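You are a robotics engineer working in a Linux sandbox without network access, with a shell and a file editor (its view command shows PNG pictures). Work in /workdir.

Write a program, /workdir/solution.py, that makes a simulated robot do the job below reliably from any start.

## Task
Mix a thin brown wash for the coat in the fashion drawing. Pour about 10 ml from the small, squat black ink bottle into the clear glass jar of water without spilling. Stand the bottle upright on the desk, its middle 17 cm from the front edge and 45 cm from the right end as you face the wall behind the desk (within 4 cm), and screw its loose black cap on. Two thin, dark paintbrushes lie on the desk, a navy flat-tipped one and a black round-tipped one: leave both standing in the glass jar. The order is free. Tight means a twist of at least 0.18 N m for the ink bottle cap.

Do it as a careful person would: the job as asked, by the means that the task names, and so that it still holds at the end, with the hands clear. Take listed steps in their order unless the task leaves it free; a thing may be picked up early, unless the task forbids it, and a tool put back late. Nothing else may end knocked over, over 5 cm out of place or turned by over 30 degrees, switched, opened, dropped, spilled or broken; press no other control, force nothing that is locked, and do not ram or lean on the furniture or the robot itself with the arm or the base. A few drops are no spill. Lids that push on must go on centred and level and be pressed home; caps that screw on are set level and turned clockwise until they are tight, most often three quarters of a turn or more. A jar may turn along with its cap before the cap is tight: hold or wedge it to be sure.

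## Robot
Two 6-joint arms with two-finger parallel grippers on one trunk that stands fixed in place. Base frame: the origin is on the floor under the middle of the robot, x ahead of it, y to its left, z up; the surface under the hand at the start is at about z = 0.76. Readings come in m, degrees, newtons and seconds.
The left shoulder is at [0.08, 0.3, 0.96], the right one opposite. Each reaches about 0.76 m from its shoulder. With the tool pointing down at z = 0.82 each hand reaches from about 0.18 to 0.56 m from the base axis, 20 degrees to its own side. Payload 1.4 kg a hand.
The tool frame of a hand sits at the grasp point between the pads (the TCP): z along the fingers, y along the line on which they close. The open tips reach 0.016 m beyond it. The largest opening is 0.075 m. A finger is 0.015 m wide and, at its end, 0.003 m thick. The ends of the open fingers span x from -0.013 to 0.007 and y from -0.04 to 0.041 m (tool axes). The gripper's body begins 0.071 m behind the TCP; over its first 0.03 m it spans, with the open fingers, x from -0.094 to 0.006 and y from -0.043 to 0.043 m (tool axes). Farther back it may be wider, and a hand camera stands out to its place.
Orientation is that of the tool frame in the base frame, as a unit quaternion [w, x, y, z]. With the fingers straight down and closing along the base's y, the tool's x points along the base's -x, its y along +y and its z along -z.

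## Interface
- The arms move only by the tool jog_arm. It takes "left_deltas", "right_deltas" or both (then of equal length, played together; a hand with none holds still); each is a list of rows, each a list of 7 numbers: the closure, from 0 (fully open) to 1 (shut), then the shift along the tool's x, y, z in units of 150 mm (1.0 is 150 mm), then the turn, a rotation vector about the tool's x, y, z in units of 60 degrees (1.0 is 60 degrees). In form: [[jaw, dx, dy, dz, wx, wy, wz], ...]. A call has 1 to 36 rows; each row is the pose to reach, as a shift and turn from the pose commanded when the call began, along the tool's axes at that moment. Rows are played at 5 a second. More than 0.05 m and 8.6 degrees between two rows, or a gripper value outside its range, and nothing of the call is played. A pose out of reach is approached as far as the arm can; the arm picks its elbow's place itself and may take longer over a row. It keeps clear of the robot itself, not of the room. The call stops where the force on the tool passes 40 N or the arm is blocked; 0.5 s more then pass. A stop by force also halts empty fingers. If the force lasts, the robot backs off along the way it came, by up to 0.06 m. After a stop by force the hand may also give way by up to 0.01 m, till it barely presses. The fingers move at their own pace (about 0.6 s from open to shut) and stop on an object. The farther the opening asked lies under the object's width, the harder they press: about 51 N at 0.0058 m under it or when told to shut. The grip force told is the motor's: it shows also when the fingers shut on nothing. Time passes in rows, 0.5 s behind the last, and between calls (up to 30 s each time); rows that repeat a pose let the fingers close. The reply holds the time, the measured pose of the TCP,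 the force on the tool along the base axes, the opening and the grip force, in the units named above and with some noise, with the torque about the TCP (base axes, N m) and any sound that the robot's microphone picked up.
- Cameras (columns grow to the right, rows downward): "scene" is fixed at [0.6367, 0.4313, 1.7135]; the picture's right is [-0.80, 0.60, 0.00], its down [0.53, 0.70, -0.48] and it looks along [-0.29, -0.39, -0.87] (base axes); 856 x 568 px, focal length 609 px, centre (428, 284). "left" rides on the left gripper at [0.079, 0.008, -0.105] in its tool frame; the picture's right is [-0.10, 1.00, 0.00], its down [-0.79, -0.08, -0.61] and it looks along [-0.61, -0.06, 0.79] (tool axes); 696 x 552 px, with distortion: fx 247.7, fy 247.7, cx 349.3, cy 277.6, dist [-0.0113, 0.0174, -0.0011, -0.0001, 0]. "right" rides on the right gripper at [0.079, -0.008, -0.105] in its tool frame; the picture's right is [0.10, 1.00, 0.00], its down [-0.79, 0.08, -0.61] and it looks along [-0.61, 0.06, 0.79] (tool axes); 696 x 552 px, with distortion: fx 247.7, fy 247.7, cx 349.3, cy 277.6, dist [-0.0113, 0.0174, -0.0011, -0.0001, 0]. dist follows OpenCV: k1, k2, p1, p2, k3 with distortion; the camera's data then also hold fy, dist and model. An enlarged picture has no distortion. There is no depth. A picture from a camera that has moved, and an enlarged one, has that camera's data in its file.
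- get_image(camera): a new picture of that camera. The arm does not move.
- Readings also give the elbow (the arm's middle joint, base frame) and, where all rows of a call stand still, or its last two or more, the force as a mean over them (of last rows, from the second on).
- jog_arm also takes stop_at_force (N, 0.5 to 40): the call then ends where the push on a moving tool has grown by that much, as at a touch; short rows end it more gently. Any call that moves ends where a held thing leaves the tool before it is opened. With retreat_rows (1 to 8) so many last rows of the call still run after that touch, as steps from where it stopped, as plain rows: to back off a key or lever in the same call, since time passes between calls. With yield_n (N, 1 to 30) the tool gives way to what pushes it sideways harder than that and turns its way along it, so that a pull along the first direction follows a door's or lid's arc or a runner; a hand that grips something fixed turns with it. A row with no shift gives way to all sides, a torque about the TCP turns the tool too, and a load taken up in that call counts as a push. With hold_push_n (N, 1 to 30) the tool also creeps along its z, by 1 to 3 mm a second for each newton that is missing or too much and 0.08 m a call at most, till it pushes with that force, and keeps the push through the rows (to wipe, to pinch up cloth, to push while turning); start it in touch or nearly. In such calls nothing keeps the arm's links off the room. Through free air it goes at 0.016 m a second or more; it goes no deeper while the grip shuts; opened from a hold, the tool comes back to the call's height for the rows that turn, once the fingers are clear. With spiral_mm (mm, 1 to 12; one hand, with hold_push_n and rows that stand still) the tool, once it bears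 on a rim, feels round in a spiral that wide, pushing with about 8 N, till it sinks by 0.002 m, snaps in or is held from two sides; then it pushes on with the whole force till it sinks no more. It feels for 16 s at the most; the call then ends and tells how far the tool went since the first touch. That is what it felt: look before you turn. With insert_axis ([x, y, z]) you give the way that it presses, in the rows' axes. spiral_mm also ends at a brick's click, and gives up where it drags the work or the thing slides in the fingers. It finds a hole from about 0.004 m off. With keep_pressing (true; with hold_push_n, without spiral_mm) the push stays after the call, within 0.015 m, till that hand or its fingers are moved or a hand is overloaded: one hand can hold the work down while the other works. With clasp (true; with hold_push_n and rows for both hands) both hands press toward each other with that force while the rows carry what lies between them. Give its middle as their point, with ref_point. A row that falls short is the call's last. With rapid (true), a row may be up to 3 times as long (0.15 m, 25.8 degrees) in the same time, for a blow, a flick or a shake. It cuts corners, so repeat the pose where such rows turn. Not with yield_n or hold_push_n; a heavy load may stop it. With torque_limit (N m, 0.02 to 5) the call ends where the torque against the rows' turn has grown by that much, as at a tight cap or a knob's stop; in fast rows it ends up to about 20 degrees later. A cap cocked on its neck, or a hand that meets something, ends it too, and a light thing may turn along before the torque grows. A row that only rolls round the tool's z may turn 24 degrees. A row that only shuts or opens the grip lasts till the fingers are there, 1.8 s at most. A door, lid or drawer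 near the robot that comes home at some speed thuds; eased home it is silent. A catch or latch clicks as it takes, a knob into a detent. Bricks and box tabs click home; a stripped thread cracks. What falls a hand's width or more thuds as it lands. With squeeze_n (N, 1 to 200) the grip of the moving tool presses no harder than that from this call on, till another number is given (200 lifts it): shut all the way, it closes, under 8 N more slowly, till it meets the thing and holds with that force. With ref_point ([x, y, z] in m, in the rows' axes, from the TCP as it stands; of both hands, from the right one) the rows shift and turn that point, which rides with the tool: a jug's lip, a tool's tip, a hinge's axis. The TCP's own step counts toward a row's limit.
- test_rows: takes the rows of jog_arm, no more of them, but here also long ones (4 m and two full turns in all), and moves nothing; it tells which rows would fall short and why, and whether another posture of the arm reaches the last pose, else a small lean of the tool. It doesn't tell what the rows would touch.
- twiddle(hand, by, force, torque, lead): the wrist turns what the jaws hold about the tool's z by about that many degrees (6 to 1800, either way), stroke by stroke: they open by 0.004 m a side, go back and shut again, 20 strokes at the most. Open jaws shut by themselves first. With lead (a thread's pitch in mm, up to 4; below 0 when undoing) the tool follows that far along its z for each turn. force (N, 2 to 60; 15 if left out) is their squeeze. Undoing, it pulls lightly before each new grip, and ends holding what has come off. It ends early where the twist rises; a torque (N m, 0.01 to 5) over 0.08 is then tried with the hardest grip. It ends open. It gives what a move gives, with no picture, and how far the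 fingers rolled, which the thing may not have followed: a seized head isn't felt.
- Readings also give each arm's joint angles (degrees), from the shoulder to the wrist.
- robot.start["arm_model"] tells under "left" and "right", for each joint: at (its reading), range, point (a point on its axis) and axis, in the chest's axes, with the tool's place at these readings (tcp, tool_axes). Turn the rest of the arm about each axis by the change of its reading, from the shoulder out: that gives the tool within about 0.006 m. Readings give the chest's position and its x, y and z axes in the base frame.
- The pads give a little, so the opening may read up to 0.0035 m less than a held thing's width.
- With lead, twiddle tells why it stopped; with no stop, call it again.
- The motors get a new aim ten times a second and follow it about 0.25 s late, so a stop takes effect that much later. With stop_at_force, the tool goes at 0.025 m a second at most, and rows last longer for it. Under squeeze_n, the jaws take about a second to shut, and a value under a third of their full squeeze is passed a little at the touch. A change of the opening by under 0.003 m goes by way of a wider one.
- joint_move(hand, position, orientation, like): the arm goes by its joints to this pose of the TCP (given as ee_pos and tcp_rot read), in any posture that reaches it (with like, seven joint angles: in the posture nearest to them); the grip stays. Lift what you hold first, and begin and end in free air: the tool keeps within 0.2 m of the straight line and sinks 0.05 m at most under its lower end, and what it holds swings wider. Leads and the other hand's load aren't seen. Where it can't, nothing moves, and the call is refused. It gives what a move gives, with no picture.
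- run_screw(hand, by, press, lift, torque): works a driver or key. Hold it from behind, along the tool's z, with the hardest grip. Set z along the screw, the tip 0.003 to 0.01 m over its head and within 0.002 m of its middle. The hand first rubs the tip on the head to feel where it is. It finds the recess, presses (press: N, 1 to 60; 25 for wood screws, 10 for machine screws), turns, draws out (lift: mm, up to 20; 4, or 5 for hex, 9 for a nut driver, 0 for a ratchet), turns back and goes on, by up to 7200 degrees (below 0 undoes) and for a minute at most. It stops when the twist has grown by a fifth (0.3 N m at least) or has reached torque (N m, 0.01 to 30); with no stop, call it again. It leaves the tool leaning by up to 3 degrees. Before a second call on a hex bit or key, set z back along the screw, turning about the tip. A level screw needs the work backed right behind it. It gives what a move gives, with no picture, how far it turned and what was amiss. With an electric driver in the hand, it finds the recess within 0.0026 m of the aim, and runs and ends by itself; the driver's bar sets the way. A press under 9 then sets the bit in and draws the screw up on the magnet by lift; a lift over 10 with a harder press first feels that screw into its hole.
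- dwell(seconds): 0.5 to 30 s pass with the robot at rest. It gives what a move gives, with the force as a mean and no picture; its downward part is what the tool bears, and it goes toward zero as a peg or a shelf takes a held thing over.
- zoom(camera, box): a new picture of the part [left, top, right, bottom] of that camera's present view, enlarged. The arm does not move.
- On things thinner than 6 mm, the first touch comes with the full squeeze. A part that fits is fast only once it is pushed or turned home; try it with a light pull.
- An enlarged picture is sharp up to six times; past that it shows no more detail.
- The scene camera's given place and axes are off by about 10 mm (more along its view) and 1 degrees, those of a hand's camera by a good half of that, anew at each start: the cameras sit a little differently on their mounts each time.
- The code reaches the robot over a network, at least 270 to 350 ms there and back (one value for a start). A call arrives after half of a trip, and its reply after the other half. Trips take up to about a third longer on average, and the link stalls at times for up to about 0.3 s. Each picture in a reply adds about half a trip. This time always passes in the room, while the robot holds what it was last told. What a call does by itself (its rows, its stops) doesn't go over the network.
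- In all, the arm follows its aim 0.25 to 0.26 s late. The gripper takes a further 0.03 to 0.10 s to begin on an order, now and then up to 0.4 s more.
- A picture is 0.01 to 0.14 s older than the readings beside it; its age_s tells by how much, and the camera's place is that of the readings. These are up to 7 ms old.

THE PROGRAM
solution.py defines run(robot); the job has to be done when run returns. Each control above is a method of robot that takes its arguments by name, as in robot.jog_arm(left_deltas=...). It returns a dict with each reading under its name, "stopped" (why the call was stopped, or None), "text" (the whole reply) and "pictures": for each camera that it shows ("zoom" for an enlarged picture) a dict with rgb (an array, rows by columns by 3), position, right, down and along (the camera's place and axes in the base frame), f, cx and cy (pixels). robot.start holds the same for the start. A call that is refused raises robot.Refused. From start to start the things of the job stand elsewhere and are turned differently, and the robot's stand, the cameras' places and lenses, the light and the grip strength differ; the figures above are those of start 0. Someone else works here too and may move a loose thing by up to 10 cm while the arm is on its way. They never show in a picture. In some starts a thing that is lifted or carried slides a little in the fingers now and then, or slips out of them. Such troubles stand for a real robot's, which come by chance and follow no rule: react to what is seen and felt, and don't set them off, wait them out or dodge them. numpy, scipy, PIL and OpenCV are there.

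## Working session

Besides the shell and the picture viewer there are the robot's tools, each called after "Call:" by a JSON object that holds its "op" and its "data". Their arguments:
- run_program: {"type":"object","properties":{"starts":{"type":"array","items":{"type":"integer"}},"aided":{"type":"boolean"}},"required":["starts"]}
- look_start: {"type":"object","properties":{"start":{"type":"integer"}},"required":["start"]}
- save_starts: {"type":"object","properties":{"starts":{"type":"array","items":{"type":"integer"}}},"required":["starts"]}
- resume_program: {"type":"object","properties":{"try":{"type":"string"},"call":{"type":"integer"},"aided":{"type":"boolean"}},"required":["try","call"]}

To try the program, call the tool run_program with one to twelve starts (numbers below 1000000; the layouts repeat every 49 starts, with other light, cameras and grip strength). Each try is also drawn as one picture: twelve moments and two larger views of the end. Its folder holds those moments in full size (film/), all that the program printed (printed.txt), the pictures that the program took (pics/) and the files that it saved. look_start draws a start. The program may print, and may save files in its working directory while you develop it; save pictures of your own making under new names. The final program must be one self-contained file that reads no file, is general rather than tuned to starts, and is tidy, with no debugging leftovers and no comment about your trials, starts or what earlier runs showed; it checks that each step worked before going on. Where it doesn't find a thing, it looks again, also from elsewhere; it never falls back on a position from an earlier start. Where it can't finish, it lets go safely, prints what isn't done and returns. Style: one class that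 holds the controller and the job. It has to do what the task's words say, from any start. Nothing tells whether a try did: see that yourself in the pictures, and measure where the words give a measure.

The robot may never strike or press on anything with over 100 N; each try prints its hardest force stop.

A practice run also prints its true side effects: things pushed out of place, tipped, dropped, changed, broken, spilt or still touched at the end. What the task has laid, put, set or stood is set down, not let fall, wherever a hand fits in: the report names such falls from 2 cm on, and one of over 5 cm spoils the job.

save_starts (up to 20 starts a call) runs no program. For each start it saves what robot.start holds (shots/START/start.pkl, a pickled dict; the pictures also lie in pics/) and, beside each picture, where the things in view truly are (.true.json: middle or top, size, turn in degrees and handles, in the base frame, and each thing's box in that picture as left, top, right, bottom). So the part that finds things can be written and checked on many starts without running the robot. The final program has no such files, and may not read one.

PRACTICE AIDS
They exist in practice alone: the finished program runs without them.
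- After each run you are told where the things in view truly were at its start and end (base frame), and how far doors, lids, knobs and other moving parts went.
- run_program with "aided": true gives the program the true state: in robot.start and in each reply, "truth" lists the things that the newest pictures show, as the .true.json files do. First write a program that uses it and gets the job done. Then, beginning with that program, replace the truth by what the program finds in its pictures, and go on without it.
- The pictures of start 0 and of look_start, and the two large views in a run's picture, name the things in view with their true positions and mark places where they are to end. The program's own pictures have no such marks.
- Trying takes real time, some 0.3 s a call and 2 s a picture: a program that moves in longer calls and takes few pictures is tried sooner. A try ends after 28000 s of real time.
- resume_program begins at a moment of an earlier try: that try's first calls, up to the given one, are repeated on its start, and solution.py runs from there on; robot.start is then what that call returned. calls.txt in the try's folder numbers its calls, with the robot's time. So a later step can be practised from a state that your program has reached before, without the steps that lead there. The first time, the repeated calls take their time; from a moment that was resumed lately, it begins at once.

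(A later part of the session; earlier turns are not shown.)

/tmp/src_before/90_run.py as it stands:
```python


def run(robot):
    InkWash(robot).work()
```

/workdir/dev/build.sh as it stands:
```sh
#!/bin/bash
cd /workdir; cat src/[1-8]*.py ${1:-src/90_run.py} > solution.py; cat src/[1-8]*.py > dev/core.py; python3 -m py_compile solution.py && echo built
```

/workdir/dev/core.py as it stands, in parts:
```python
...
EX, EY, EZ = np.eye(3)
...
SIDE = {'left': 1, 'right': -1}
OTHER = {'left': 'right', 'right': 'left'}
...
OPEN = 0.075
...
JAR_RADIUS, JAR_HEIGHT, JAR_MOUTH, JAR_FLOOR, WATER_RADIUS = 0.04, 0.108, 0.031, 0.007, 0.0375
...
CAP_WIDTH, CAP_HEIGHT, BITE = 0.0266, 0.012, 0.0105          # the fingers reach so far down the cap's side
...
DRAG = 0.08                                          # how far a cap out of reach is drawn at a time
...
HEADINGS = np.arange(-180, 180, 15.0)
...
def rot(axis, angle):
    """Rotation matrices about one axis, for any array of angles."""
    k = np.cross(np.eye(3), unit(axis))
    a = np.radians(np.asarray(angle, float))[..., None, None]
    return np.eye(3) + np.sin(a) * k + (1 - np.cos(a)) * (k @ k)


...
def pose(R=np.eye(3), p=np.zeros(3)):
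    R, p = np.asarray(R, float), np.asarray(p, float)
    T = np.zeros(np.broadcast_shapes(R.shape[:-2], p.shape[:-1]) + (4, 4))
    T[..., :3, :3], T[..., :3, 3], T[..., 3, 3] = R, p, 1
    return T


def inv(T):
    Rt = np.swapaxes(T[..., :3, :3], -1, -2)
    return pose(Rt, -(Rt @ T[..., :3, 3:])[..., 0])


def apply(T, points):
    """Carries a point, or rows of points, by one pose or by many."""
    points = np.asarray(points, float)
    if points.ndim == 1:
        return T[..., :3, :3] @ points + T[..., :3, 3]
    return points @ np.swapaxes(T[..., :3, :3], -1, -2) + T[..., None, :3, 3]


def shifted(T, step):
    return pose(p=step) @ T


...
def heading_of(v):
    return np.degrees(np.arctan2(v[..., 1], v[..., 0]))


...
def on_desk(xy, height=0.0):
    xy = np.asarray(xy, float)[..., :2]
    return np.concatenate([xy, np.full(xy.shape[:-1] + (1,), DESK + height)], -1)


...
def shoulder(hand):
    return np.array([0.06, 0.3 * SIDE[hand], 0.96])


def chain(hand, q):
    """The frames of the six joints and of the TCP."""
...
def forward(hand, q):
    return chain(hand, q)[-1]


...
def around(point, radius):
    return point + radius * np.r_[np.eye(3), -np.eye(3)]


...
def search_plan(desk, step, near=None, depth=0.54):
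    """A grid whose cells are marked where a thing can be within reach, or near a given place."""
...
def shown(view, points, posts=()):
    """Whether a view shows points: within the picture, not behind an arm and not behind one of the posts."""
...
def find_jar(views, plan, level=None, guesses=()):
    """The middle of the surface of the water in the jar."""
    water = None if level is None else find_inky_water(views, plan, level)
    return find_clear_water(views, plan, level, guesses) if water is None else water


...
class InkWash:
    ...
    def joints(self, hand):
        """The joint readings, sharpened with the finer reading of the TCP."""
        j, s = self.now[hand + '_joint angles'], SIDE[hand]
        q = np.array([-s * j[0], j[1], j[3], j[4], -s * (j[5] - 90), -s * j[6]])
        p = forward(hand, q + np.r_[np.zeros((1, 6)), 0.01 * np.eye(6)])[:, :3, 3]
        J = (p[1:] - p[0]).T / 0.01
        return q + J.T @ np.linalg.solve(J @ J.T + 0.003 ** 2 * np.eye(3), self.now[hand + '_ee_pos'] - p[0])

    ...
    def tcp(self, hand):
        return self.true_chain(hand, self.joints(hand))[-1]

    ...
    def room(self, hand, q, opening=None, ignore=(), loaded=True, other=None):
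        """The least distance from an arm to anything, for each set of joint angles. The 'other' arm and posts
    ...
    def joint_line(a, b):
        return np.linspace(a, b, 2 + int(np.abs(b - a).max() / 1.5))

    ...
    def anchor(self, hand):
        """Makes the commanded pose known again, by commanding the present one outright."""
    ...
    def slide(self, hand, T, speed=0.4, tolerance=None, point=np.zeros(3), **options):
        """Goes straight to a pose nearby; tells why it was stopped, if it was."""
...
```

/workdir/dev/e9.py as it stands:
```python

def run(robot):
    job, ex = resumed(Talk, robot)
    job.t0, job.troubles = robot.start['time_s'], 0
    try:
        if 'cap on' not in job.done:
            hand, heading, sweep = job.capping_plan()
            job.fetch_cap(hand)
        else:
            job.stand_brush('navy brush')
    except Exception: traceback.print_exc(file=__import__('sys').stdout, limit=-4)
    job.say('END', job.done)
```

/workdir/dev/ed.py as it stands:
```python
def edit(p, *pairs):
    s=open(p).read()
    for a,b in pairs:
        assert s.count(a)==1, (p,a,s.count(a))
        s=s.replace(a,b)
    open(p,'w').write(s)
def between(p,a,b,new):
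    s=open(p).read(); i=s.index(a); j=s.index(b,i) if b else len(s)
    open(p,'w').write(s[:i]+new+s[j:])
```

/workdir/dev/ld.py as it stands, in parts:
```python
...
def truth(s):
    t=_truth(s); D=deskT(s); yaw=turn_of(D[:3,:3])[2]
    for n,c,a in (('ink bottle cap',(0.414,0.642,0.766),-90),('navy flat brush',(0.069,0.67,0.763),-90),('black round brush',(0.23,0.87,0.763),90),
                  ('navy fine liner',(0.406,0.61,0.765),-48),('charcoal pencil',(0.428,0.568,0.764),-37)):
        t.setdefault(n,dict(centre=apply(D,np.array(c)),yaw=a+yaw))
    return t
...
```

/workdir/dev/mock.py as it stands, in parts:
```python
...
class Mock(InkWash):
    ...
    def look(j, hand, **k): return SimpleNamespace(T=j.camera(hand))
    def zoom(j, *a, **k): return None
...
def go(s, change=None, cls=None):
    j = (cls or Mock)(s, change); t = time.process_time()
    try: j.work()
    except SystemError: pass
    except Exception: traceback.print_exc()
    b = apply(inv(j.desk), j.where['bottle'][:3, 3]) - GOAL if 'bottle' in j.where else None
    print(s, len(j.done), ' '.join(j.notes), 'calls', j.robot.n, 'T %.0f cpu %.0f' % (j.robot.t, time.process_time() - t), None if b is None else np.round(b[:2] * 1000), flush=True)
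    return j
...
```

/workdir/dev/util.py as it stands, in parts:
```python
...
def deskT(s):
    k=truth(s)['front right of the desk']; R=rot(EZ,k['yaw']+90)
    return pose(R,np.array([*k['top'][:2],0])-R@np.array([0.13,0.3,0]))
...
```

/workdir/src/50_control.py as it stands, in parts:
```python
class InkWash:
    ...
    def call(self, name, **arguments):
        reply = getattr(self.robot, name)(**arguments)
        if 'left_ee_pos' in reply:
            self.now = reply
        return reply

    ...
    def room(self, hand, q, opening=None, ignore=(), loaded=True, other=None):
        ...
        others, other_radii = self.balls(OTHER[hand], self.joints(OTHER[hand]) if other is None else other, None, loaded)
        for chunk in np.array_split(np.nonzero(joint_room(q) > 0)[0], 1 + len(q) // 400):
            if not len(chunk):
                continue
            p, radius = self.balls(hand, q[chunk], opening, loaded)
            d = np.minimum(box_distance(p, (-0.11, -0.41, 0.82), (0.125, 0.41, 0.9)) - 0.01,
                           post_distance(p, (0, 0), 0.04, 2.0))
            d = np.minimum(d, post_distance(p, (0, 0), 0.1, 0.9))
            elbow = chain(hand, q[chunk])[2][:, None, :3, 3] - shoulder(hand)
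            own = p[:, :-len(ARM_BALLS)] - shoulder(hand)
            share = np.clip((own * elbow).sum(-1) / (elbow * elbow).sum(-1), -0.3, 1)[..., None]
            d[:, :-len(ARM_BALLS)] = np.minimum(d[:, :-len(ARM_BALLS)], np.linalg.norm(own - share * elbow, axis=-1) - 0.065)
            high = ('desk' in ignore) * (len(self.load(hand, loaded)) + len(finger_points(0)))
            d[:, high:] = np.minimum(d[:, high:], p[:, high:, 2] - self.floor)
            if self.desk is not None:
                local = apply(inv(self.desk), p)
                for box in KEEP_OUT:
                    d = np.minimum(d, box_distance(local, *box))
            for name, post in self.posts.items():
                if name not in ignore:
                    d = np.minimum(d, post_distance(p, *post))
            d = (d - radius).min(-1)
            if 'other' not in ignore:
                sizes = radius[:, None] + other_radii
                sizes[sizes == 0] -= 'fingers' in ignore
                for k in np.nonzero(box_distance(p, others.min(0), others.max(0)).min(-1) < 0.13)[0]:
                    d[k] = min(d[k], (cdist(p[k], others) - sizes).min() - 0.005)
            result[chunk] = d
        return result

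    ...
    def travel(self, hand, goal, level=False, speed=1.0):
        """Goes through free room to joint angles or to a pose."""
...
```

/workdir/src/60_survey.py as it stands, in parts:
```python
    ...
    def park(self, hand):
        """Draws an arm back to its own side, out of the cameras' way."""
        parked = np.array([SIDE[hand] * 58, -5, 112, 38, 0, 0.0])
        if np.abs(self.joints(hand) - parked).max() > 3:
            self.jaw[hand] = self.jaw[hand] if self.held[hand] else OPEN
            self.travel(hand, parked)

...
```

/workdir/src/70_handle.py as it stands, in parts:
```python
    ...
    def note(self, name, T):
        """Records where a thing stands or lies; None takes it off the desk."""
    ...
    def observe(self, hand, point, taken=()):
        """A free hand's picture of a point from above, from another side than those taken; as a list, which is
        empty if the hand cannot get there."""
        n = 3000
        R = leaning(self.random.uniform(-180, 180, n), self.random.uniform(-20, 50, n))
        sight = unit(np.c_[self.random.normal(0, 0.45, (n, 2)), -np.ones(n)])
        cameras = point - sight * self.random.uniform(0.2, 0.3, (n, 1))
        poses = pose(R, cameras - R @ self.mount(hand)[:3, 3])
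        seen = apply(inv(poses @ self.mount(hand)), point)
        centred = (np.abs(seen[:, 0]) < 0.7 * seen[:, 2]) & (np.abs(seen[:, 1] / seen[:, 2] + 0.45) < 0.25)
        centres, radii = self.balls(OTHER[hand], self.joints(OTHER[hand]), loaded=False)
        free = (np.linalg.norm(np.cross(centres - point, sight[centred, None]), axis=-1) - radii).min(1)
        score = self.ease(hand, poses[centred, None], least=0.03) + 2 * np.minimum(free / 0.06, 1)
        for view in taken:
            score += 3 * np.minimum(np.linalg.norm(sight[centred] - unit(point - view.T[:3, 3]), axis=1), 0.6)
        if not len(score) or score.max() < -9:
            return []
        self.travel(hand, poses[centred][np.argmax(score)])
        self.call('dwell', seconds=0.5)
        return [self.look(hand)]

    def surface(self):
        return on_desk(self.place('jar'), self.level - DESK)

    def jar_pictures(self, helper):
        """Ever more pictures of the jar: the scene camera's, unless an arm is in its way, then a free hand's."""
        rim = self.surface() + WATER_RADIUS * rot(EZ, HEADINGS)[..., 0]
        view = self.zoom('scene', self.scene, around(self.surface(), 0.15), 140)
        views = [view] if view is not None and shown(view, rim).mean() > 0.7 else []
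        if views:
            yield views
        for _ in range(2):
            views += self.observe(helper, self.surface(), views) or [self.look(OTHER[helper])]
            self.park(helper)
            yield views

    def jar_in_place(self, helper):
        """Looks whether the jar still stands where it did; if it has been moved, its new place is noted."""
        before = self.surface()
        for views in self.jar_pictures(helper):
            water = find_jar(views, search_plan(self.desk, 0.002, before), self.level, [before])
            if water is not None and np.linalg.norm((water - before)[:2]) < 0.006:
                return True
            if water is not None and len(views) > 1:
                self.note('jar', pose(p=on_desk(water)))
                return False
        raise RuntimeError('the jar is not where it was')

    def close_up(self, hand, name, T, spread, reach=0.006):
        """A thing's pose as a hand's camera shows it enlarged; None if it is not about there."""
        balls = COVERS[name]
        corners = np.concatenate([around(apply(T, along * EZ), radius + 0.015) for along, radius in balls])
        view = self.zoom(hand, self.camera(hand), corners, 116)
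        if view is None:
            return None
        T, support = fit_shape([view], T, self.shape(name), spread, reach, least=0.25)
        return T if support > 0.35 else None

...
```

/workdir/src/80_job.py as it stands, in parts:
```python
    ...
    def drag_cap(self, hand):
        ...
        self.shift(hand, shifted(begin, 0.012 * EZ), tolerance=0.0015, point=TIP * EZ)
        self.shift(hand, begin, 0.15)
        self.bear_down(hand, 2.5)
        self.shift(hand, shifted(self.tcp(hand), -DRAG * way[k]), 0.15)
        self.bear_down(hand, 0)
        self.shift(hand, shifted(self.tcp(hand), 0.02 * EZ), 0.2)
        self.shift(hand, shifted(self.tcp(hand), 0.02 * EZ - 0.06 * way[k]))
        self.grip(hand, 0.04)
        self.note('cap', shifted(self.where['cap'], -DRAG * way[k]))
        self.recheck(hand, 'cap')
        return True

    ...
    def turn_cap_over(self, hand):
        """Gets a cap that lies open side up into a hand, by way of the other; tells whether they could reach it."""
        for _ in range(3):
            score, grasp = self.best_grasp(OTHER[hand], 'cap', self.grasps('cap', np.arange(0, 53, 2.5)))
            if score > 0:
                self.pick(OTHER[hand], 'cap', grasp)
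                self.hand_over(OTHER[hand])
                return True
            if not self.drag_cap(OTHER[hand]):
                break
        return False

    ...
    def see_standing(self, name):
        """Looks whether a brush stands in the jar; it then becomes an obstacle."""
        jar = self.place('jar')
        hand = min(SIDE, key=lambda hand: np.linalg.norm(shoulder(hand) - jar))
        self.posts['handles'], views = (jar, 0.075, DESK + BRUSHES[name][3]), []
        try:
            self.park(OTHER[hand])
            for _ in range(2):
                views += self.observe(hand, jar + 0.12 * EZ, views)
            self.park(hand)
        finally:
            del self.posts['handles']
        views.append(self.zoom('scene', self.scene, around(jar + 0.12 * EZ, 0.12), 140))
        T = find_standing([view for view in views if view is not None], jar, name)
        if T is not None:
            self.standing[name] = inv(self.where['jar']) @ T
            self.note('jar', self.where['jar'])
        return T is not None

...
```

Call:
{"op": "resume_program", "data": {"try": "017_start23", "call": 276, "aided": true}}

```text
start 23: the program ran to its end; ended at 674 s after 9 calls; force stops 0; side effects: something was spilt; picture: runs/028_start23/film.png
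truly, at the start (base frame, m): ink bottle middle [0.397, -0.324, 0.784], turned 180.0 degrees; jar of clean water middle [0.422, 0.117, 0.814], turned -177.0 degrees; front right of the desk top [0.33, -0.3, 0.76], turned -90.0 degrees; navy flat brush middle [0.269, 0.07, 0.763], turned -90.0 degrees; black round brush middle [0.43, 0.27, 0.763], turned 90.0 degrees; green sketching pencil middle [0.505, -0.264, 0.764], turned 7.0 degrees; blunt red pencil middle [0.537, -0.275, 0.764], turned 6.0 degrees; eraser middle [0.5, -0.45, 0.766], turned -70.0 degrees; cap of the burnt sienna tube middle [0.543, 0.469, 0.772], turned -90.0 degrees; coat study middle [0.645, 0.238, 0.76], its own corners [[0.498, 0.345, 0.76], [0.495, 0.135, 0.76], [0.792, 0.131, 0.76], [0.795, 0.341, 0.76]], 100% lying open; hair dryer middle [0.685, -0.371, 0.787], turned -91.0 degrees; green paint palette middle [0.655, 0.452, 0.762], turned -91.0 degrees; hair dryer's key middle [0.699, -0.416, 0.804], slid to -0.0 (shut 0.0, open 0.002); ink bottle cap middle [0.614, 0.042, 0.766], turned -90.0 degrees; rinse cup middle [0.758, 0.283, 0.807], turned -90.0 degrees; charcoal pencil middle [0.628, -0.032, 0.764], turned -37.0 degrees
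truly, at the end (base frame, m): ink bottle middle [0.378, -0.143, 0.784], turned 126.0 degrees; jar of clean water middle [0.422, 0.117, 0.814], turned -177.0 degrees; navy flat brush middle [0.269, 0.07, 0.763], turned -90.0 degrees; black round brush middle [0.445, 0.074, 0.835], turned 28.0 degrees; cap of the olive green tube middle [0.513, 0.639, 0.775], turned -101.0 degrees; eraser middle [0.5, -0.45, 0.766], turned -70.0 degrees; tube of olive green paint middle [0.566, 0.629, 0.768], turned -101.0 degrees; cap of the burnt umber tube middle [0.503, 0.765, 0.775], turned -94.0 degrees; cap of the yellow ochre tube middle [0.541, 0.702, 0.775], turned -88.0 degrees; cap of the burnt sienna tube middle [0.543, 0.469, 0.772], turned -90.0 degrees; tube of burnt umber paint middle [0.557, 0.761, 0.768], turned -94.0 degrees; tube of yellow ochre paint middle [0.595, 0.704, 0.768], turned -88.0 degrees; cap of the titanium white tube middle [0.525, 0.828, 0.775], turned -91.0 degrees; cap of the lemon yellow tube middle [0.508, 0.881, 0.775], turned -75.0 degrees; tube of titanium white paint middle [0.579, 0.827, 0.768], turned -91.0 degrees
truly, parts that move: hair dryer's key slides from 0 (shut) to 2 (open) mm: -0 at the start, -0 to -0 on the way, -0 at the end; warm lamp head turns from -35 (shut) to 35 (open) degrees: -0 at the start, -0 to -0 on the way, -0 at the end
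resuming /workdir/runs/017_start13/stand_bottle287.key 0.01319999999999999
DUMP stand_brush287 after call 287 t 641.6
[287 642s] > stand_brush navy brush
[287 642s] > pick right navy brush
[292 661s] jar 1 None
[296 674s] jar 2 None
Traceback (most recent call last):
  File "solution.py", line 2409, in method
    return getattr(super(Talk, self), name)(*a, **k)
           ~~~~~~~~~~~~~~~~~~~~~~~~~~~~~~~~^^^^^^^^^
  File "solution.py", line 1621, in pick
    self.jar_in_place(OTHER[hand])
    ~~~~~~~~~~~~~~~~~^^^^^^^^^^^^^
  File "solution.py", line 2357, in jar_in_place
    try: d = super().jar_in_place(*a)
             ~~~~~~~~~~~~~~~~~~~~^^^^
  File "solution.py", line 1451, in jar_in_place
    raise RuntimeError('the jar is not where it was')
RuntimeError: the jar is not where it was
[296 674s] END {'desk surveyed', 'cap tight', 'cap screwed down', 'cap on', 'ink poured'}
```

```bash
cd /workdir; cat runs/027_start4/printed.txt | cut -c1-230 | head -24; cat runs/017_start23/stand_brush276.key | tr '\n' ' '; echo; sed -n 272,282p runs/017_start23/calls.txt | cut -c1-200; cat runs/028_start23/calls.txt | tail -15 | cut -c1-200; head -5 runs/028_start23/printed.txt
```

```text
resuming /workdir/runs/017_start4/start_cap103.key 0.00030000000000002247
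[103 246s] > drag_cap left
[103 246s] > drag_cap right
[104 246s] jar 1 [ 1.   0.2 -0. ]
[108 255s] close right cap  sup 0.75 [-1.2 -0.5 -1.8] [-0.  0.  0.] at [ 0.719 -0.003  0.758] tilt 0.0 ([0.714, -0.008, 0.766], -90.0, 180)
[113 265s] press 2.5 [-4.3, -3.7, 2.1] M [0.01, 0.02, 0.05] z 17.6
[116 277s] press 0 [3.8, 3.2, -0.7] M [-0.06, 0.14, 0.02] z 20.5
[120 283s] close right cap  sup 0.95 [0.1 7.9 0.6] [ 0. -0. -0.] at [ 0.651 -0.037  0.759] tilt 0.0 ([0.645, -0.041, 0.766], -90.0, 180)
[120 283s] > pick right cap
[121 283s] jar 1 [ 0.9  0.2 -0. ]
[126 292s] close right cap  sup 0.94 [-0.6 -0.2  0.4] [-0. -0. -0.] at [ 0.65  -0.037  0.759] tilt 0.0 ([0.645, -0.041, 0.766], -90.0, 180)
[134 302s] close right cap  sup 0.57 [-1.8 -0.6 -0.5] [-0. -0. -0.] at [ 0.648 -0.038  0.759] tilt 0.0 ([0.645, -0.041, 0.766], -90.0, 180)
[142 312s] UNSETTLED right 1.8 [-0.7  0.2 -1.6] q [29.2 72.4 41.2 29.  25.8 33.3] lead [-0.1  0.6 -0.1 -0.3  0.   0.3] F [-3.6, -1.3, 1.7] time_s: 311.6
[143 314s] shut right 0.0254 49.5 tip z 8.5
[143 314s] hold right cap 0.0254 49.5 lean 43 F [-5.0, -4.1, 1.6]
[144 314s] close right cap held sup 0.60 [ 0.9 -0.   0.1] [ 0.  0. -0.] at [ 0.649 -0.039  0.759] tilt 0.3 ([0.645, -0.042, 0.766], -90.0, 180)
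[145 317s] > hand_over right
[147 323s] close right cap held sup 1.00 [ 2.3 -0.  -0.4] [-0.  0.  0.] at [ 0.356 -0.11   0.866] tilt 79.7 ([0.349, -0.119, 0.866], -179.0, 80)
[149 330s] close right cap held sup 1.00 [ 0.3 -0.  -0.1] [-0. -0.  0.] at [ 0.356 -0.11   0.865] tilt 79.7 ([0.35, -0.119, 0.865], -179.0, 80)
[152 337s] shut left 0.0258 50.0 tip z 102.8
[152 337s] hold left cap 0.0258 50.0 lean 80 F [-0.7, 1.4, 2.9]
[152 337s] > let_go right
[155 347s] > put left
[158 357s] close left cap held sup 1.00 [ 0.5 -0.1  6.5] [ 0.  0. -0.] at [ 0.376 -0.055  0.8  ] tilt 0.4 ([0.372, -0.055, 0.797], 35.0, 1)
6.417999999999999261e-01 2.454999999999999960e-01 5.976000000000000201e-01 9.861999999999999655e-01 2.449999999999999956e-01 -5.986000000000000210e-01 9.861999999999999655e-01 
272 631.5 s jog_arm
273 634.7 s dwell
274 635.3 s get_image
275 641.8 s jog_arm
276 642.4 s zoom
277 646.8 s zoom
278 652.7 s jog_arm
279 654.3 s dwell
280 654.9 s get_image
281 661.5 s jog_arm
282 667.0 s jog_arm
271 626.7 s jog_arm
272 632.4 s jog_arm
273 635.5 s dwell
274 636.1 s get_image
275 642.6 s jog_arm
276 643.1 s zoom
277 646.2 s zoom
278 652.6 s jog_arm
279 654.0 s dwell
280 654.3 s get_image
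281 660.9 s jog_arm
282 666.3 s jog_arm
283 667.7 s dwell
284 668.1 s get_image
285 673.7 s jog_arm
resuming /workdir/runs/017_start13/stand_bottle287.key 0.01319999999999999
DUMP stand_brush287 after call 287 t 641.6
[287 642s] > stand_brush navy brush
[287 642s] > pick right navy brush
[292 661s] jar 1 None
```

View /workdir/runs/027_start4/film.png

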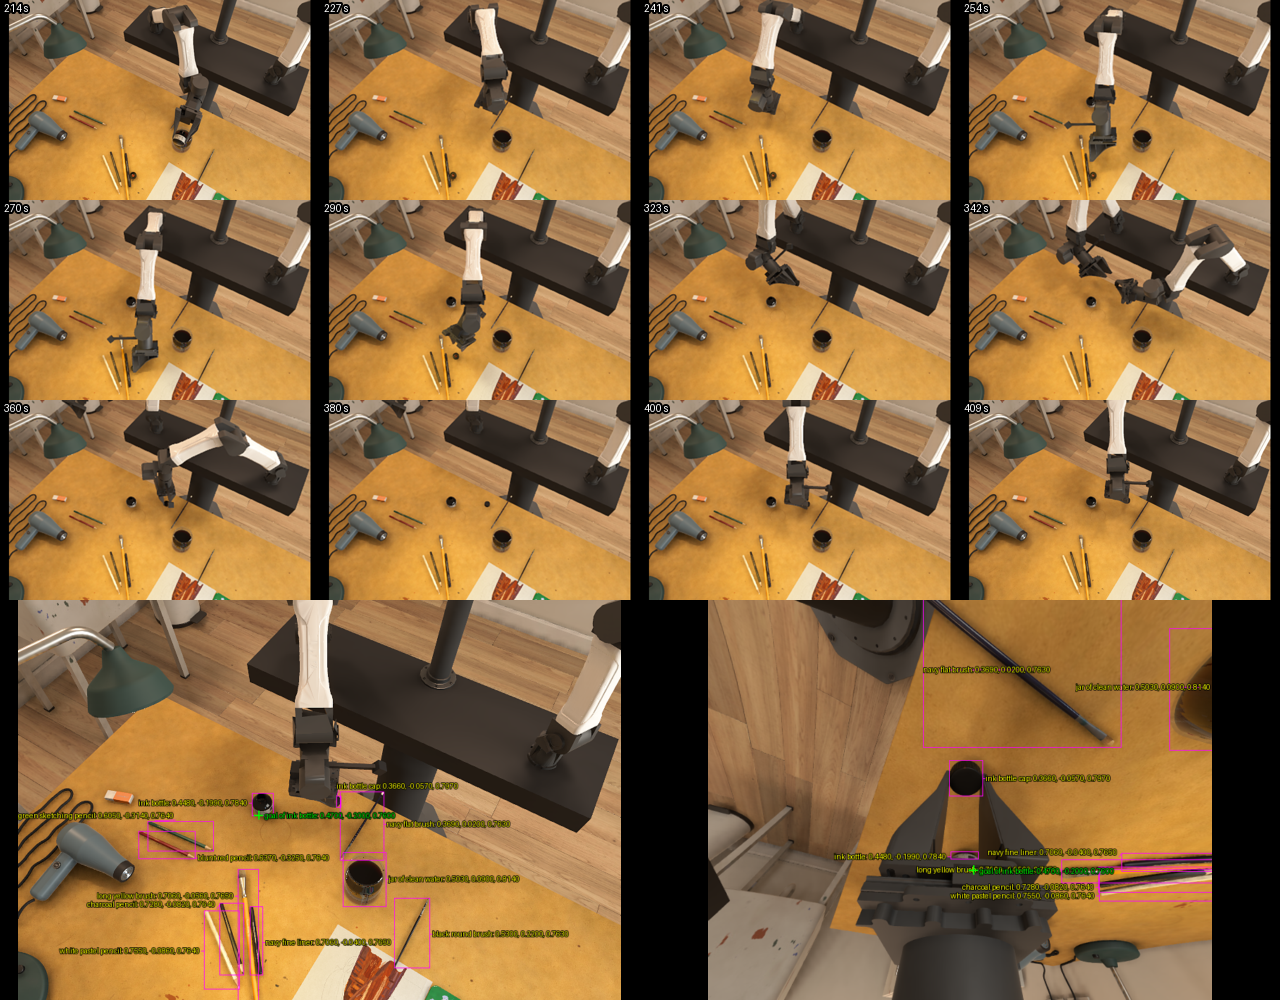

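```bash
cd /workdir && ls -ld --time-style=full-iso runs/027_start4/* runs/028_start23/* dev/e9.py | awk '{print $7,$9}' | cut -c1-80 | sort | awk 'NR==1||NR%4==0' ; cat dev/mock.py
```

```text
00:00:00.000000000 runs/027_start4/calls.txt
00:00:00.000000000 runs/028_start23/film.png
22:00:44.649649912 runs/027_start4/c120_0_cap.png
22:02:08.201653906 runs/027_start4/c147_0_cap.png
22:04:33.745660864 runs/027_start4/c173_0_cap.png
22:05:18.645663010 runs/027_start4/printed.txt
22:30:10.052715003 runs/028_start23/stand_brush287.key
from ld import *
import core, time, sys, traceback, os
core.bending = lambda hand, q: np.zeros(np.shape(q))
class Refused(Exception): pass
class Fake:
    Refused = Refused
    def __init__(s, st):
        s.start = st; s.q = {}; s.t = 0; s.n = 0; s.op = {h: 0.075 for h in SIDE}; s.width = {h: 0 for h in SIDE}
        for h in SIDE: s.q[h] = qs(st, h)
        s.cmd = dict(s.q); s.watch = None; s.keep = {h: 0 for h in SIDE}
    def reply(s):
        r = dict(stopped=None, time_s=s.t, text=''); s.n += 1; s.t += 0.4
        for h in SIDE:
            q, k = s.q[h], SIDE[h]
            r[h + '_joint angles'] = [-k * q[0], q[1], 0, q[2], q[3], 90 - k * q[4], -k * q[5]]
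            r[h + '_ee_pos'] = forward(h, q)[:3, 3]; r[h + '_opening'] = s.op[h]
            r[h + '_torque'] = -0.6 * forward(h, q)[:3, 2]; r[h + '_force'] = np.zeros(3); r[h + '_finger_force'] = 0
        return r
    def dwell(s, seconds): s.t += seconds; return s.reply()
    def joint_move(s, hand, **a): s.cmd[hand] = s.q[hand]; return s.reply()
    def jog_arm(s, **a):
        for h in SIDE:
            if h + '_deltas' not in a: continue
            rows = np.array(a[h + '_deltas']); assert np.isfinite(rows).all() and 1 <= len(rows) <= 36, rows
            T = pose(turned(rows[:, 4:] * 60), rows[:, 1:4] * 0.15); P = np.r_[np.eye(4)[None], T]
            if np.linalg.norm(np.diff(P[:, :3, 3], axis=0), axis=1).max() > 0.05 or np.linalg.norm(turn_of((inv(P[:-1]) @ P[1:])[:, :3, :3]), axis=1).max() > 8.6: raise Refused('row too long')
            Q = inverse(h, forward(h, s.cmd[h]) @ T); assert np.isfinite(Q).all(), 'unreachable'
            for q in Q: s.q[h] = np.clip(s.q[h], q - 0.75 * FRICTION, q + 0.75 * FRICTION)
            s.cmd[h] = Q[-1]; s.t += len(rows) / 5 + 0.5
            if rows[-1, 0] < 0.99: s.keep[h] = 0
            s.op[h] = max((1 - rows[-1, 0]) * 0.075, s.width[h], s.keep[h])
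            if s.watch: s.watch(h, Q)
        return s.reply()
_g = {}
def gaps0():
    if not _g:
        if os.path.exists('/tmp/gaps0.pkl'): _g.update(pickle.load(open('/tmp/gaps0.pkl', 'rb')))
        else:
            job, ex = survey(2); views = ex['tiles'] + ex['views']; job.desk = find_desk([ex['whole']] + views)[0]
            bare, known = from_above(views, job.plan, 0.004, ('desk',))
            job.take_stock(views)
            _g.update(bare=bare, known=known, desk=job.desk, where=job.where, plan=job.plan); pickle.dump(_g, open('/tmp/gaps0.pkl', 'wb'))
    return _g
class Mock(InkWash):
    def __init__(j, s, change=None):
        super().__init__(Fake(start(s))); j.s = s; j.change = change; j.notes = []; j.least = 1
    def survey(j):
        j.desk = deskT(j.s)
        for h in SIDE: j.anchor(h); j.slide(h, shifted(j.tcp(h), 0.035 * EZ)); j.park(h)
    def take_stock(j, views):
        t = truth(j.s); g = gaps0(); M = j.desk @ inv(g['desk'])
        j.note('jar', pose(p=on_desk(t['jar of clean water']['centre']))); j.note('bottle', pose(p=on_desk(t['ink bottle']['centre'])))
        j.note('cap', pose(p=on_desk(t['ink bottle cap']['centre']))); j.level = DESK + 0.06
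        for n in BRUSHES: j.note(n, M @ g['where'][n])
        P = apply(inv(M), j.plan.points); clutter = sample((g['bare'] < 0.5) & g['known'], cells(g['plan'], P)) > 0.5
        for n, r in (('jar', 0.09), ('bottle', 0.05), ('cap', 0.017)): clutter &= np.linalg.norm(P - g['where'][n][:3, 3], axis=-1) > r
        x, y, _ = np.moveaxis(apply(inv(j.desk), j.plan.points), -1, 0)
        j.gaps = ndimage.distance_transform_edt(~ndimage.binary_opening(clutter) & (x > 0) & (y > 0)).astype(np.float32) * j.plan.step
        j.floor = LOW_FLOOR
        if j.change: j.change(j)
    def look(j, hand, **k): return SimpleNamespace(T=j.camera(hand))
    def zoom(j, *a, **k): return None
    def look_around(j): pass
    def jar_in_place(j, helper):
        if j.held[OTHER[helper]]:
            if not j.observe(helper, j.surface()): j.notes.append('noobs')
            j.park(helper)
        return True
    def ink_has_arrived(j, h): return True
    def close_up(j, hand, name, T, *a, **k): return T
    def shut(j, hand, name, width): j.robot.width[hand] = width - 0.001; super().shut(hand, name, width); j.robot.width[hand] = 0; j.robot.keep[hand] = width - 0.001
    def twist(j, hand): return 1
    def tighten_cap(j):
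        b = j.best_brace(on_desk(j.place('bottle'))); j.notes.append('brace%.1f%s' % (b[0], (b[1] or '-')[0])); super().tighten_cap()
    def see_standing(j, name):
        def fake(views, jar, name):
            if len(views) < 2: j.notes.append('fewviews')
            T = j.last_dip; return pivot(rot(np.cross(EZ, T[:3, 2]), (33 - tilt_of(T)) / 2), T[:3, 3]) @ T
        core.find_standing = fake
        return super().see_standing(name)
    def best_dip(j, hand, held):
        r = super().best_dip(hand, held); j.last_dip = r[1][1] @ held.T; return r
    def pick(j, hand, name, grasp, *a, **k):
        j.notes.append(f"{name[:6]}:{hand[0]}{tilt_of(grasp):.0f}"); return super().pick(hand, name, grasp, *a, **k)
    def drag_cap(j, hand): r = super().drag_cap(hand); j.notes.append(('drag' if r else 'nodrag') + hand[0]); return r
    def attempt(j, step, *a):
        try: step(*a)
        except (RuntimeError, Refused) as e:
            j.notes.append('TROUBLE ' + str(e))
            if os.environ.get('TB'): traceback.print_exc()
            raise SystemError
def go(s, change=None, cls=None):
    j = (cls or Mock)(s, change); t = time.process_time()
    try: j.work()
    except SystemError: pass
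    except Exception: traceback.print_exc()
    b = apply(inv(j.desk), j.where['bottle'][:3, 3]) - GOAL if 'bottle' in j.where else None
    print(s, len(j.done), ' '.join(j.notes), 'calls', j.robot.n, 'T %.0f cpu %.0f' % (j.robot.t, time.process_time() - t), None if b is None else np.round(b[:2] * 1000), flush=True)
    return j
if __name__ == '__main__':
    for s in map(int, sys.argv[1:]): go(s)
```

```bash
cd /workdir && dev/build.sh && cd dev && export OMP_NUM_THREADS=1 && (TB=1 python mock.py 12 2>&1 | grep -v '^    ' | tail -12 & TB=1 python mock.py 32 2>&1 | grep -v '^    ' | tail -12; wait)
```

```text
built
Traceback (most recent call last):
  File "/workdir/dev/mock.py", line 87, in attempt
  File "/workdir/dev/core.py", line 2152, in stand_brush
  File "/workdir/dev/mock.py", line 80, in see_standing
  File "/workdir/dev/core.py", line 2120, in see_standing
  File "/workdir/dev/core.py", line 1266, in park
  File "/workdir/dev/core.py", line 1109, in travel
RuntimeError: the right hand was stopped: it fell short
12 7 bottle:r8 noobs cap:l43 brace1.1r bottle:r0 black :l10 noobs navy b:r0 TROUBLE the right hand was stopped: it fell short calls 134 T 406 cpu 13 [-0. -0.]
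Traceback (most recent call last):
  File "/workdir/dev/mock.py", line 87, in attempt
  File "/workdir/dev/mock.py", line 74, in tighten_cap
  File "/workdir/dev/core.py", line 2051, in tighten_cap
  File "/workdir/dev/core.py", line 1266, in park
  File "/workdir/dev/core.py", line 1106, in travel
RuntimeError: the right hand finds no free way
32 5 bottle:r8 noobs nodragl cap:r35 cap:r0 brace1.0r TROUBLE the right hand finds no free way calls 99 T 290 cpu 28 [ 39. 240.]
```

```bash
cd /workdir/dev && export OMP_NUM_THREADS=1 && cat > t33.py <<'EOF'
from mock import *
class M(Mock):
    def follow(j, hand, path, *a, **k):
        r = super().follow(hand, path, *a, **k)
        if r: print('follow', hand, r, 'from', np.round(path[0]), 'to', np.round(path[-1]), 'at', np.round(j.joints(hand), 1), 'cmd', np.round(j.command[hand], 1), 'fakecmd', np.round(j.robot.cmd[hand], 1), 'maxq', path.max(0).round(), path.min(0).round())
        return r
    def route(j, hand, goal, level=False):
        r = super().route(hand, goal, level)
        if r is None:
            q = j.joints(hand); o = OTHER[hand]
            print('route', hand, q.round(), 'room', j.room(hand, q), j.room(hand, q, ignore=('other',)), j.room(hand, q, ignore=('other', 'bottle')), 'goal', j.room(hand, goal), 'tcp', j.tcp(hand)[:3, 3].round(3), j.tcp(o)[:3, 3].round(3), j.joints(o).round(), j.posts)
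        return r
go(int(sys.argv[1]), cls=M)
EOF
(python t33.py 12 & python t33.py 32; wait)
```

```text
follow right it fell short from [46. 26. 65. 62. 13. 25.] to [-58.  -5. 112.  38.   0.   0.] at [ 178.6  -14.1   73.3 -121.4   12.3 -160.4] cmd [ -1.3 -45.9  68.2  40.4 -12.1  19.4] fakecmd [ 178.7  -14.6   73.6 -121.6   12.1 -160.6] maxq [ 46.  26. 123.  62.  14.  25.] [-58. -47.  65.  38. -13.   0.]
12 7 bottle:r8 noobs cap:l43 brace1.1r bottle:r0 black :l10 noobs navy b:r0 TROUBLE the right hand was stopped: it fell short calls 134 T 406 cpu 12 [-0. -0.]
route right [-14.  45.  86.  69. -36.  60.] room [0.006] [0.006] [0.006] goal [-0.042] tcp [ 0.43  -0.259  0.865] [ 0.423 -0.139  0.797] [-43.  53.  80.   7.  35.  34.] {'jar': (array([ 0.272, -0.191,  0.76 ]), 0.042, 0.87), 'bottle': (array([ 0.424, -0.225,  0.76 ]), 0.024, 0.811)}
32 5 bottle:r8 noobs nodragl cap:r35 cap:r0 brace1.0r TROUBLE the right hand finds no free way calls 99 T 290 cpu 26 [ 39. 240.]
```

```bash
cd /workdir/dev && export OMP_NUM_THREADS=1 && sed -n 2045,2053p core.py; sed -i "s/'goal', j.room(hand, goal),/'goal', goal, j.room(hand, goal), j.room(hand, goal, ignore=('other',)), j.room(hand, goal, 0.04), j.desk.round(2), j.opening(hand),/" t33.py; python t33.py 32
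```

```text
        finally:
            self.grip(other, BOTTLE_WIDTH + 0.02)
            self.slide(other, aside(hold))
            self.grip(hand, CAP_WIDTH + 0.014)
            self.slide(hand, hover(self.tcp(hand)))
        self.recheck(hand, 'bottle')
        self.park(hand)
        self.park(other)

route right [-14.  45.  86.  69. -36.  60.] room [0.006] [0.006] [0.006] goal [-58.  -5. 112.  38.   0.   0.] [-0.042] [-0.042] [-0.042] [[ 0.71  0.71  0.   -0.21]
 [-0.71  0.71  0.   -0.57]
 [ 0.    0.    1.    0.  ]
 [ 0.    0.    0.    1.  ]] 0.0406 tcp [ 0.43  -0.259  0.865] [ 0.423 -0.139  0.797] [-43.  53.  80.   7.  35.  34.] {'jar': (array([ 0.272, -0.191,  0.76 ]), 0.042, 0.87), 'bottle': (array([ 0.424, -0.225,  0.76 ]), 0.024, 0.811)}
32 5 bottle:r8 noobs nodragl cap:r35 cap:r0 brace1.0r TROUBLE the right hand finds no free way calls 99 T 290 cpu 27 [ 39. 240.]
```

```bash
cd /workdir && python - <<'EOF'
import sys; sys.path.insert(0,'dev')
from ed import *
edit('src/60_survey.py', ("""        parked = np.array([SIDE[hand] * 58, -5, 112, 38, 0, 0.0])
""", """        postures = np.array([(SIDE[hand] * swing, -5, 112, 38, 0, 0.0) for swing in (58, 75, 90, 105)])
        parked = postures[np.argmax(np.minimum(self.room(hand, postures, OPEN, ('other',), False), 0))]
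"""))
edit('src/50_control.py', ("""            d = (d - radius).min(-1)
""", """            d = (d - radius).min(-1)
            wrist = apply(inv(frames[0]), frames[4][:, :3, 3].T[..., None].T)[..., 0] if False else None
"""))
edit('src/50_control.py', ("""            wrist = apply(inv(frames[0]), frames[4][:, :3, 3].T[..., None].T)[..., 0] if False else None
""", """            d = np.minimum(d, (inv(frames[0]) @ frames[3])[:, 0, 3] - 0.04)      # the wrist stays ahead of the shoulder
"""), ("""            elbow = chain(hand, q[chunk])[2][:, None, :3, 3] - shoulder(hand)
""", """            frames = chain(hand, q[chunk])
            elbow = frames[2][:, None, :3, 3] - shoulder(hand)
"""))
between('src/70_handle.py', "    def jar_pictures(self, helper):", "    def close_up(self", '''    def jar_pictures(self, helper):
        """Ever more pictures that show the jar: the scene camera's, then a free hand's or else the other hand's."""
        rim, views = self.surface() + WATER_RADIUS * rot(EZ, HEADINGS)[..., 0], []
        for k in range(3):
            if k == 0:
                view = self.zoom('scene', self.scene, around(self.surface(), 0.15), 140)
            else:
                view = self.observe(helper, self.surface(), views) or self.look(OTHER[helper])
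                self.park(helper)
            if view is not None and shown(view, rim).mean() > 0.7:
                views.append(view)
                yield views

    def jar_in_place(self, helper):
        """Looks whether the jar still stands where it did; if it has been moved, its new place is noted."""
        before, views = self.surface(), []
        for views in self.jar_pictures(helper):
            water = find_jar(views, search_plan(self.desk, 0.002, before), self.level, [before])
            if water is not None and np.linalg.norm((water - before)[:2]) < 0.006:
                return True
            if water is not None and len(views) > 1:
                self.note('jar', pose(p=on_desk(water)))
                return False
        if views:
            raise RuntimeError('the jar is not where it was')
        return True

''')
edit('src/70_handle.py', ('''        """A free hand's picture of a point from above, from another side than those taken; as a list, which is
        empty if the hand cannot get there."""''', '''        """A free hand's picture of a point from above, from another side than those taken; None if out of reach."""'''),
 ("""            return []
        self.travel(hand, poses[centred][np.argmax(score)])
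        self.call('dwell', seconds=0.5)
        return [self.look(hand)]""", """            return None
        self.travel(hand, poses[centred][np.argmax(score)])
        self.call('dwell', seconds=0.5)
        return self.look(hand)"""))
edit('src/80_job.py', ("""                views += self.observe(hand, jar + 0.12 * EZ, views)
""", """                views += filter(None, [self.observe(hand, jar + 0.12 * EZ, views)])
"""))
EOF
tail -5 dev/ed.py; grep -n "def close_up" src/70_handle.py; dev/build.sh; cd dev; export OMP_NUM_THREADS=1; cat > t34.py <<'EOF'
from mock import *
for s in range(49):
    j = Mock(s); j.desk = deskT(s)
    out = []
    for h in SIDE:
        P = np.array([(SIDE[h] * swing, -5, 112, 38, 0, 0.0) for swing in (58, 75, 90, 105)])
        r = j.room(h, P, OPEN, ('other',), False)
        if r[0] < 0: out.append((h, r.round(3)))
    if out: print(s, heading_of(j.desk[:3, 0]).round(), out)
EOF
python t34.py
```

```text
        s=s.replace(a,b)
    open(p,'w').write(s)
def between(p,a,b,new):
    s=open(p).read(); i=s.index(a); j=s.index(b,i) if b else len(s)
    open(p,'w').write(s[:i]+new+s[j:])
115:    def close_up(self, hand, name, T, spread, reach=0.006):
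built
32 -45.0 [('right', array([-0.042, -0.027, -0.009,  0.035]))]
```

```bash
cd /workdir && python - <<'EOF'
import sys; sys.path.insert(0,'dev')
from ed import *
edit('src/80_job.py', ("np.arange(0, 53, 2.5)", "np.arange(0, 48, 2.5)"),
 ("self.note('cap', shifted(self.where['cap'], -DRAG * way[k]))", "self.note('cap', shifted(self.where['cap'], (0.02 - CAP_WIDTH / 2 - DRAG) * way[k]))"))
EOF
dev/build.sh; cd dev; export OMP_NUM_THREADS=1; (python mock.py $(seq 0 2 48) > /tmp/m0.txt 2>&1 & python mock.py $(seq 1 2 48) > /tmp/m1.txt 2>&1; wait); cat /tmp/m0.txt /tmp/m1.txt | grep -v "^The job" | sort -n | cut -c1-200
```

```text
built
0 8 bottle:r8 cap:l43 brace1.2r bottle:r0 black :l10 navy b:r0 calls 139 T 422 cpu 15 [-0. -0.]
1 8 bottle:r0 bottle:l8 noobs cap:l47 brace1.5r bottle:r0 black :l20 navy b:l10 noobs calls 150 T 444 cpu 15 [-0. -0.]
2 8 bottle:r8 dragl cap:l43 brace0.9r bottle:r0 black :l20 navy b:r10 calls 150 T 463 cpu 21 [-0. -0.]
3 8 bottle:r0 cap:l43 brace1.5r black :l10 navy b:r0 calls 128 T 387 cpu 12 [-22.   1.]
4 8 bottle:r0 nodragl dragr cap:r43 cap:r0 brace1.3r black :l20 noobs navy b:l10 noobs calls 144 T 429 cpu 10 [-21.   0.]
5 8 bottle:r49 bottle:r8 cap:l40 brace1.2l bottle:r30 black :l0 navy b:r20 noobs calls 155 T 451 cpu 14 [-0.  0.]
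6 8 bottle:r8 cap:l47 brace0.9r bottle:r0 black :l20 noobs navy b:l10 noobs calls 133 T 391 cpu 16 [-0. -0.]
7 8 bottle:r8 cap:l43 brace1.1r bottle:r0 black :l10 navy b:r0 calls 149 T 445 cpu 14 [-0. -0.]
8 8 bottle:r0 dragl cap:l43 brace1.3r black :l20 noobs navy b:l10 noobs calls 131 T 388 cpu 11 [-21.   0.]
9 8 bottle:r42 bottle:r8 noobs cap:l40 brace1.2l bottle:r30 black :l0 navy b:l10 calls 157 T 453 cpu 15 [-0.  0.]
10 8 bottle:r0 cap:l43 brace1.5r black :l10 noobs navy b:r0 calls 121 T 367 cpu 11 [-22.   1.]
11 8 bottle:r0 cap:l43 brace1.5r black :l10 navy b:r0 calls 126 T 382 cpu 12 [-21.   2.]
12 8 bottle:r8 noobs cap:l43 brace1.1r bottle:r0 black :l10 noobs navy b:r0 calls 134 T 407 cpu 10 [-0. -0.]
13 8 bottle:r8 cap:l40 brace1.0r black :l0 navy b:r0 calls 143 T 415 cpu 11 [ -3. -16.]
14 8 bottle:r8 cap:l43 brace0.8r bottle:r0 black :l10 navy b:r0 calls 138 T 420 cpu 11 [-0. -0.]
15 8 bottle:r0 noobs cap:l43 brace1.5r black :l10 noobs navy b:r0 calls 118 T 364 cpu 8 [-21.   0.]
16 8 bottle:r8 cap:l47 brace1.0r bottle:r0 black :l20 noobs navy b:l10 noobs calls 133 T 394 cpu 10 [-0. -0.]
17 8 bottle:r0 cap:l43 brace1.5r bottle:r0 black :l10 navy b:r0 calls 138 T 416 cpu 11 [-0. -0.]
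18 8 bottle:r8 cap:l43 brace1.3r bottle:r42 black :l10 noobs navy b:r0 calls 138 T 425 cpu 10 [-0.  0.]
19 8 bottle:r8 noobs dragl cap:l43 brace1.0r bottle:r0 black :l20 navy b:l10 noobs calls 146 T 442 cpu 11 [-0. -0.]
20 8 bottle:r8 cap:l47 brace1.1r bottle:r0 black :l20 noobs navy b:l10 noobs calls 131 T 389 cpu 9 [-0. -0.]
21 8 bottle:r0 cap:l43 brace1.5r black :l10 navy b:r0 calls 123 T 384 cpu 8 [-21.   2.]
22 8 bottle:r8 cap:l43 brace1.5r bottle:r0 black :l10 navy b:r0 calls 139 T 419 cpu 9 [-0. -0.]
23 8 bottle:r0 cap:l40 brace1.5r black :l0 navy b:r10 calls 125 T 399 cpu 8 [19.  2.]
24 8 bottle:r0 dragl cap:l40 brace1.5r black :l20 noobs navy b:l10 calls 135 T 410 cpu 7 [-21.   0.]
25 8 bottle:r8 cap:l43 brace1.5r black :l0 navy b:r0 calls 125 T 385 cpu 8 [19.  2.]
26 8 bottle:r0 cap:l45 brace1.5r black :l10 navy b:r0 calls 126 T 389 cpu 7 [-21.   2.]
27 8 bottle:r0 cap:l45 brace1.5r black :l10 navy b:r0 calls 125 T 386 cpu 7 [-21.   2.]
28 8 bottle:r49 bottle:r8 cap:l40 brace1.2l bottle:r30 black :l0 navy b:l10 calls 161 T 472 cpu 9 [0. 0.]
29 8 bottle:r42 bottle:r8 cap:l40 brace1.2l bottle:r30 black :l0 navy b:r40 calls 152 T 457 cpu 9 [0. 0.]
30 8 bottle:r0 dragl cap:l43 brace1.5r bottle:r0 black :l20 noobs navy b:l10 calls 152 T 451 cpu 8 [-0. -0.]
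31 8 bottle:r8 cap:l47 brace1.0r bottle:r0 black :l10 noobs navy b:r0 noobs calls 133 T 395 cpu 9 [-0. -0.]
32 0 TROUBLE the right hand finds no free way calls 5 T 8 cpu 6 None
33 8 bottle:r0 cap:l45 brace1.5r black :l10 navy b:r0 noobs calls 123 T 378 cpu 8 [-21.   2.]
34 8 bottle:r8 dragl cap:l43 brace1.0r bottle:r0 black :l20 navy b:r10 noobs calls 149 T 454 cpu 10 [-0. -0.]
35 8 bottle:r8 dragl cap:l43 brace1.0r bottle:r0 black :l20 noobs navy b:r10 noobs calls 146 T 429 cpu 9 [-0. -0.]
36 8 bottle:r8 cap:l47 brace1.3r bottle:r0 black :l10 navy b:r0 noobs calls 137 T 413 cpu 9 [-0. -0.]
37 8 bottle:r8 dragl cap:l43 brace1.2r bottle:r0 black :l20 navy b:r10 noobs calls 148 T 444 cpu 10 [-0. -0.]
38 8 bottle:r8 dragl cap:l43 brace0.9r bottle:r0 black :l20 navy b:l10 noobs calls 148 T 451 cpu 10 [-0. -0.]
39 8 bottle:r8 dragl cap:l43 brace0.8r bottle:r0 black :l20 navy b:l10 calls 154 T 459 cpu 10 [-0. -0.]
40 8 bottle:r0 nodragl dragr cap:r45 cap:r0 brace1.5r black :l20 noobs navy b:l10 noobs calls 145 T 425 cpu 8 [-21.   0.]
41 8 bottle:r49 bottle:r8 cap:l40 brace1.2l bottle:r30 black :l0 navy b:r10 noobs calls 154 T 454 cpu 9 [-0.  0.]
42 8 bottle:r0 cap:l40 brace1.5r black :l0 navy b:r10 calls 125 T 390 cpu 8 [19.  2.]
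43 8 bottle:l8 nodragr cap:l40 cap:l0 brace1.5l black :l10 navy b:l0 navy b:l10 calls 152 T 458 cpu 13 [ 2. 22.]
44 8 bottle:r8 dragl cap:l43 brace1.1r bottle:r0 black :l20 navy b:r10 calls 155 T 465 cpu 10 [-0. -0.]
45 8 bottle:r8 cap:l43 brace0.9r bottle:r0 black :l0 navy b:r0 noobs calls 137 T 404 cpu 13 [-0. -0.]
46 8 bottle:r8 noobs dragl cap:l43 brace1.4r bottle:r0 black :l20 noobs navy b:l10 noobs calls 143 T 426 cpu 9 [-0. -0.]
47 8 bottle:r8 cap:l47 brace0.6r bottle:r0 black :l20 navy b:r10 calls 146 T 430 cpu 10 [-0. -0.]
48 8 bottle:r8 cap:l43 brace1.0r bottle:r0 black :l10 navy b:r0 calls 143 T 428 cpu 10 [-0. -0.]
```

```bash
cd /workdir/dev; export OMP_NUM_THREADS=1; cat > t34.py <<'EOF'
from mock import *
j = Mock(32); j.desk = deskT(32); h = 'right'
for P in [(58,-5,112,38),(58,-20,112,50),(58,-30,115,55),(58,-30,125,45),(45,-20,112,50),(45,-30,115,55),(40,-5,112,38),(30,-20,112,50),(58,10,125,5), (58,-20,135,25)]:
    q = np.array([-P[0], *P[1:], 0, 0.0]); print(P, j.room(h, q, OPEN, ('other',), False).round(3), forward(h, q)[:3, 3].round(3))
EOF
python t34.py
```

```text
(58, -5, 112, 38) [-0.042] [ 0.246 -0.597  0.987]
(58, -20, 112, 50) [-0.068] [ 0.214 -0.546  1.043]
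(58, -30, 115, 55) [-0.025] [ 0.191 -0.51   1.057]
(58, -30, 125, 45) [-0.036] [ 0.197 -0.519  1.015]
(45, -20, 112, 50) [-0.069] [ 0.265 -0.505  1.043]
(45, -30, 115, 55) [-0.031] [ 0.235 -0.475  1.057]
(40, -5, 112, 38) [-0.043] [ 0.329 -0.525  0.987]
(30, -20, 112, 50) [-0.07] [ 0.311 -0.445  1.043]
(58, 10, 125, 5) [-0.033] [ 0.273 -0.641  0.877]
(58, -20, 135, 25) [0.029] [ 0.218 -0.553  0.947]
```

```bash
cd /workdir; dev/build.sh; cd dev; export OMP_NUM_THREADS=1; cat > t34.py <<'EOF'
from mock import *
j = Mock(32); j.desk = deskT(32); h = 'right'
print(j.joints(h), j.room(h, j.joints(h)))
j.anchor(h); j.slide(h, shifted(j.tcp(h), 0.035 * EZ))
print(j.joints(h), j.room(h, j.joints(h)))
P = j.joint_line(j.joints(h), np.array([-58,-20,135,25,0,0.]))
print(j.room(h, P).round(3))
print({k: v.get('centre') for k, v in truth(32).items() if 'lamp' in k})
EOF
python t34.py; ls ../runs/012_start32 | head; grep -i "side eff" -r ../runs/012_start32/*.txt | head -3
```

```text
built
[-61.981  24.652  97.195  58.06    0.586 -61.805] [-0.027]
[-62.     22.646  91.828  65.6     0.6   -61.8  ] [-0.024]
[-0.024 -0.025 -0.026 -0.028 -0.029 -0.031 -0.032 -0.033 -0.031 -0.028 -0.024 -0.02  -0.018 -0.019 -0.019 -0.02  -0.02  -0.021 -0.02  -0.018 -0.016 -0.013 -0.009 -0.009 -0.009 -0.009 -0.008 -0.008
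 -0.007 -0.006 -0.005 -0.003 -0.     0.003  0.006  0.009  0.013  0.016  0.02   0.024  0.028  0.029  0.029]
{'warm lamp switch': [0.462, -0.858, 0.785]}
calls.txt
film
film.png
pics
printed.txt
solution.py
survey.key
survey.pkl
```

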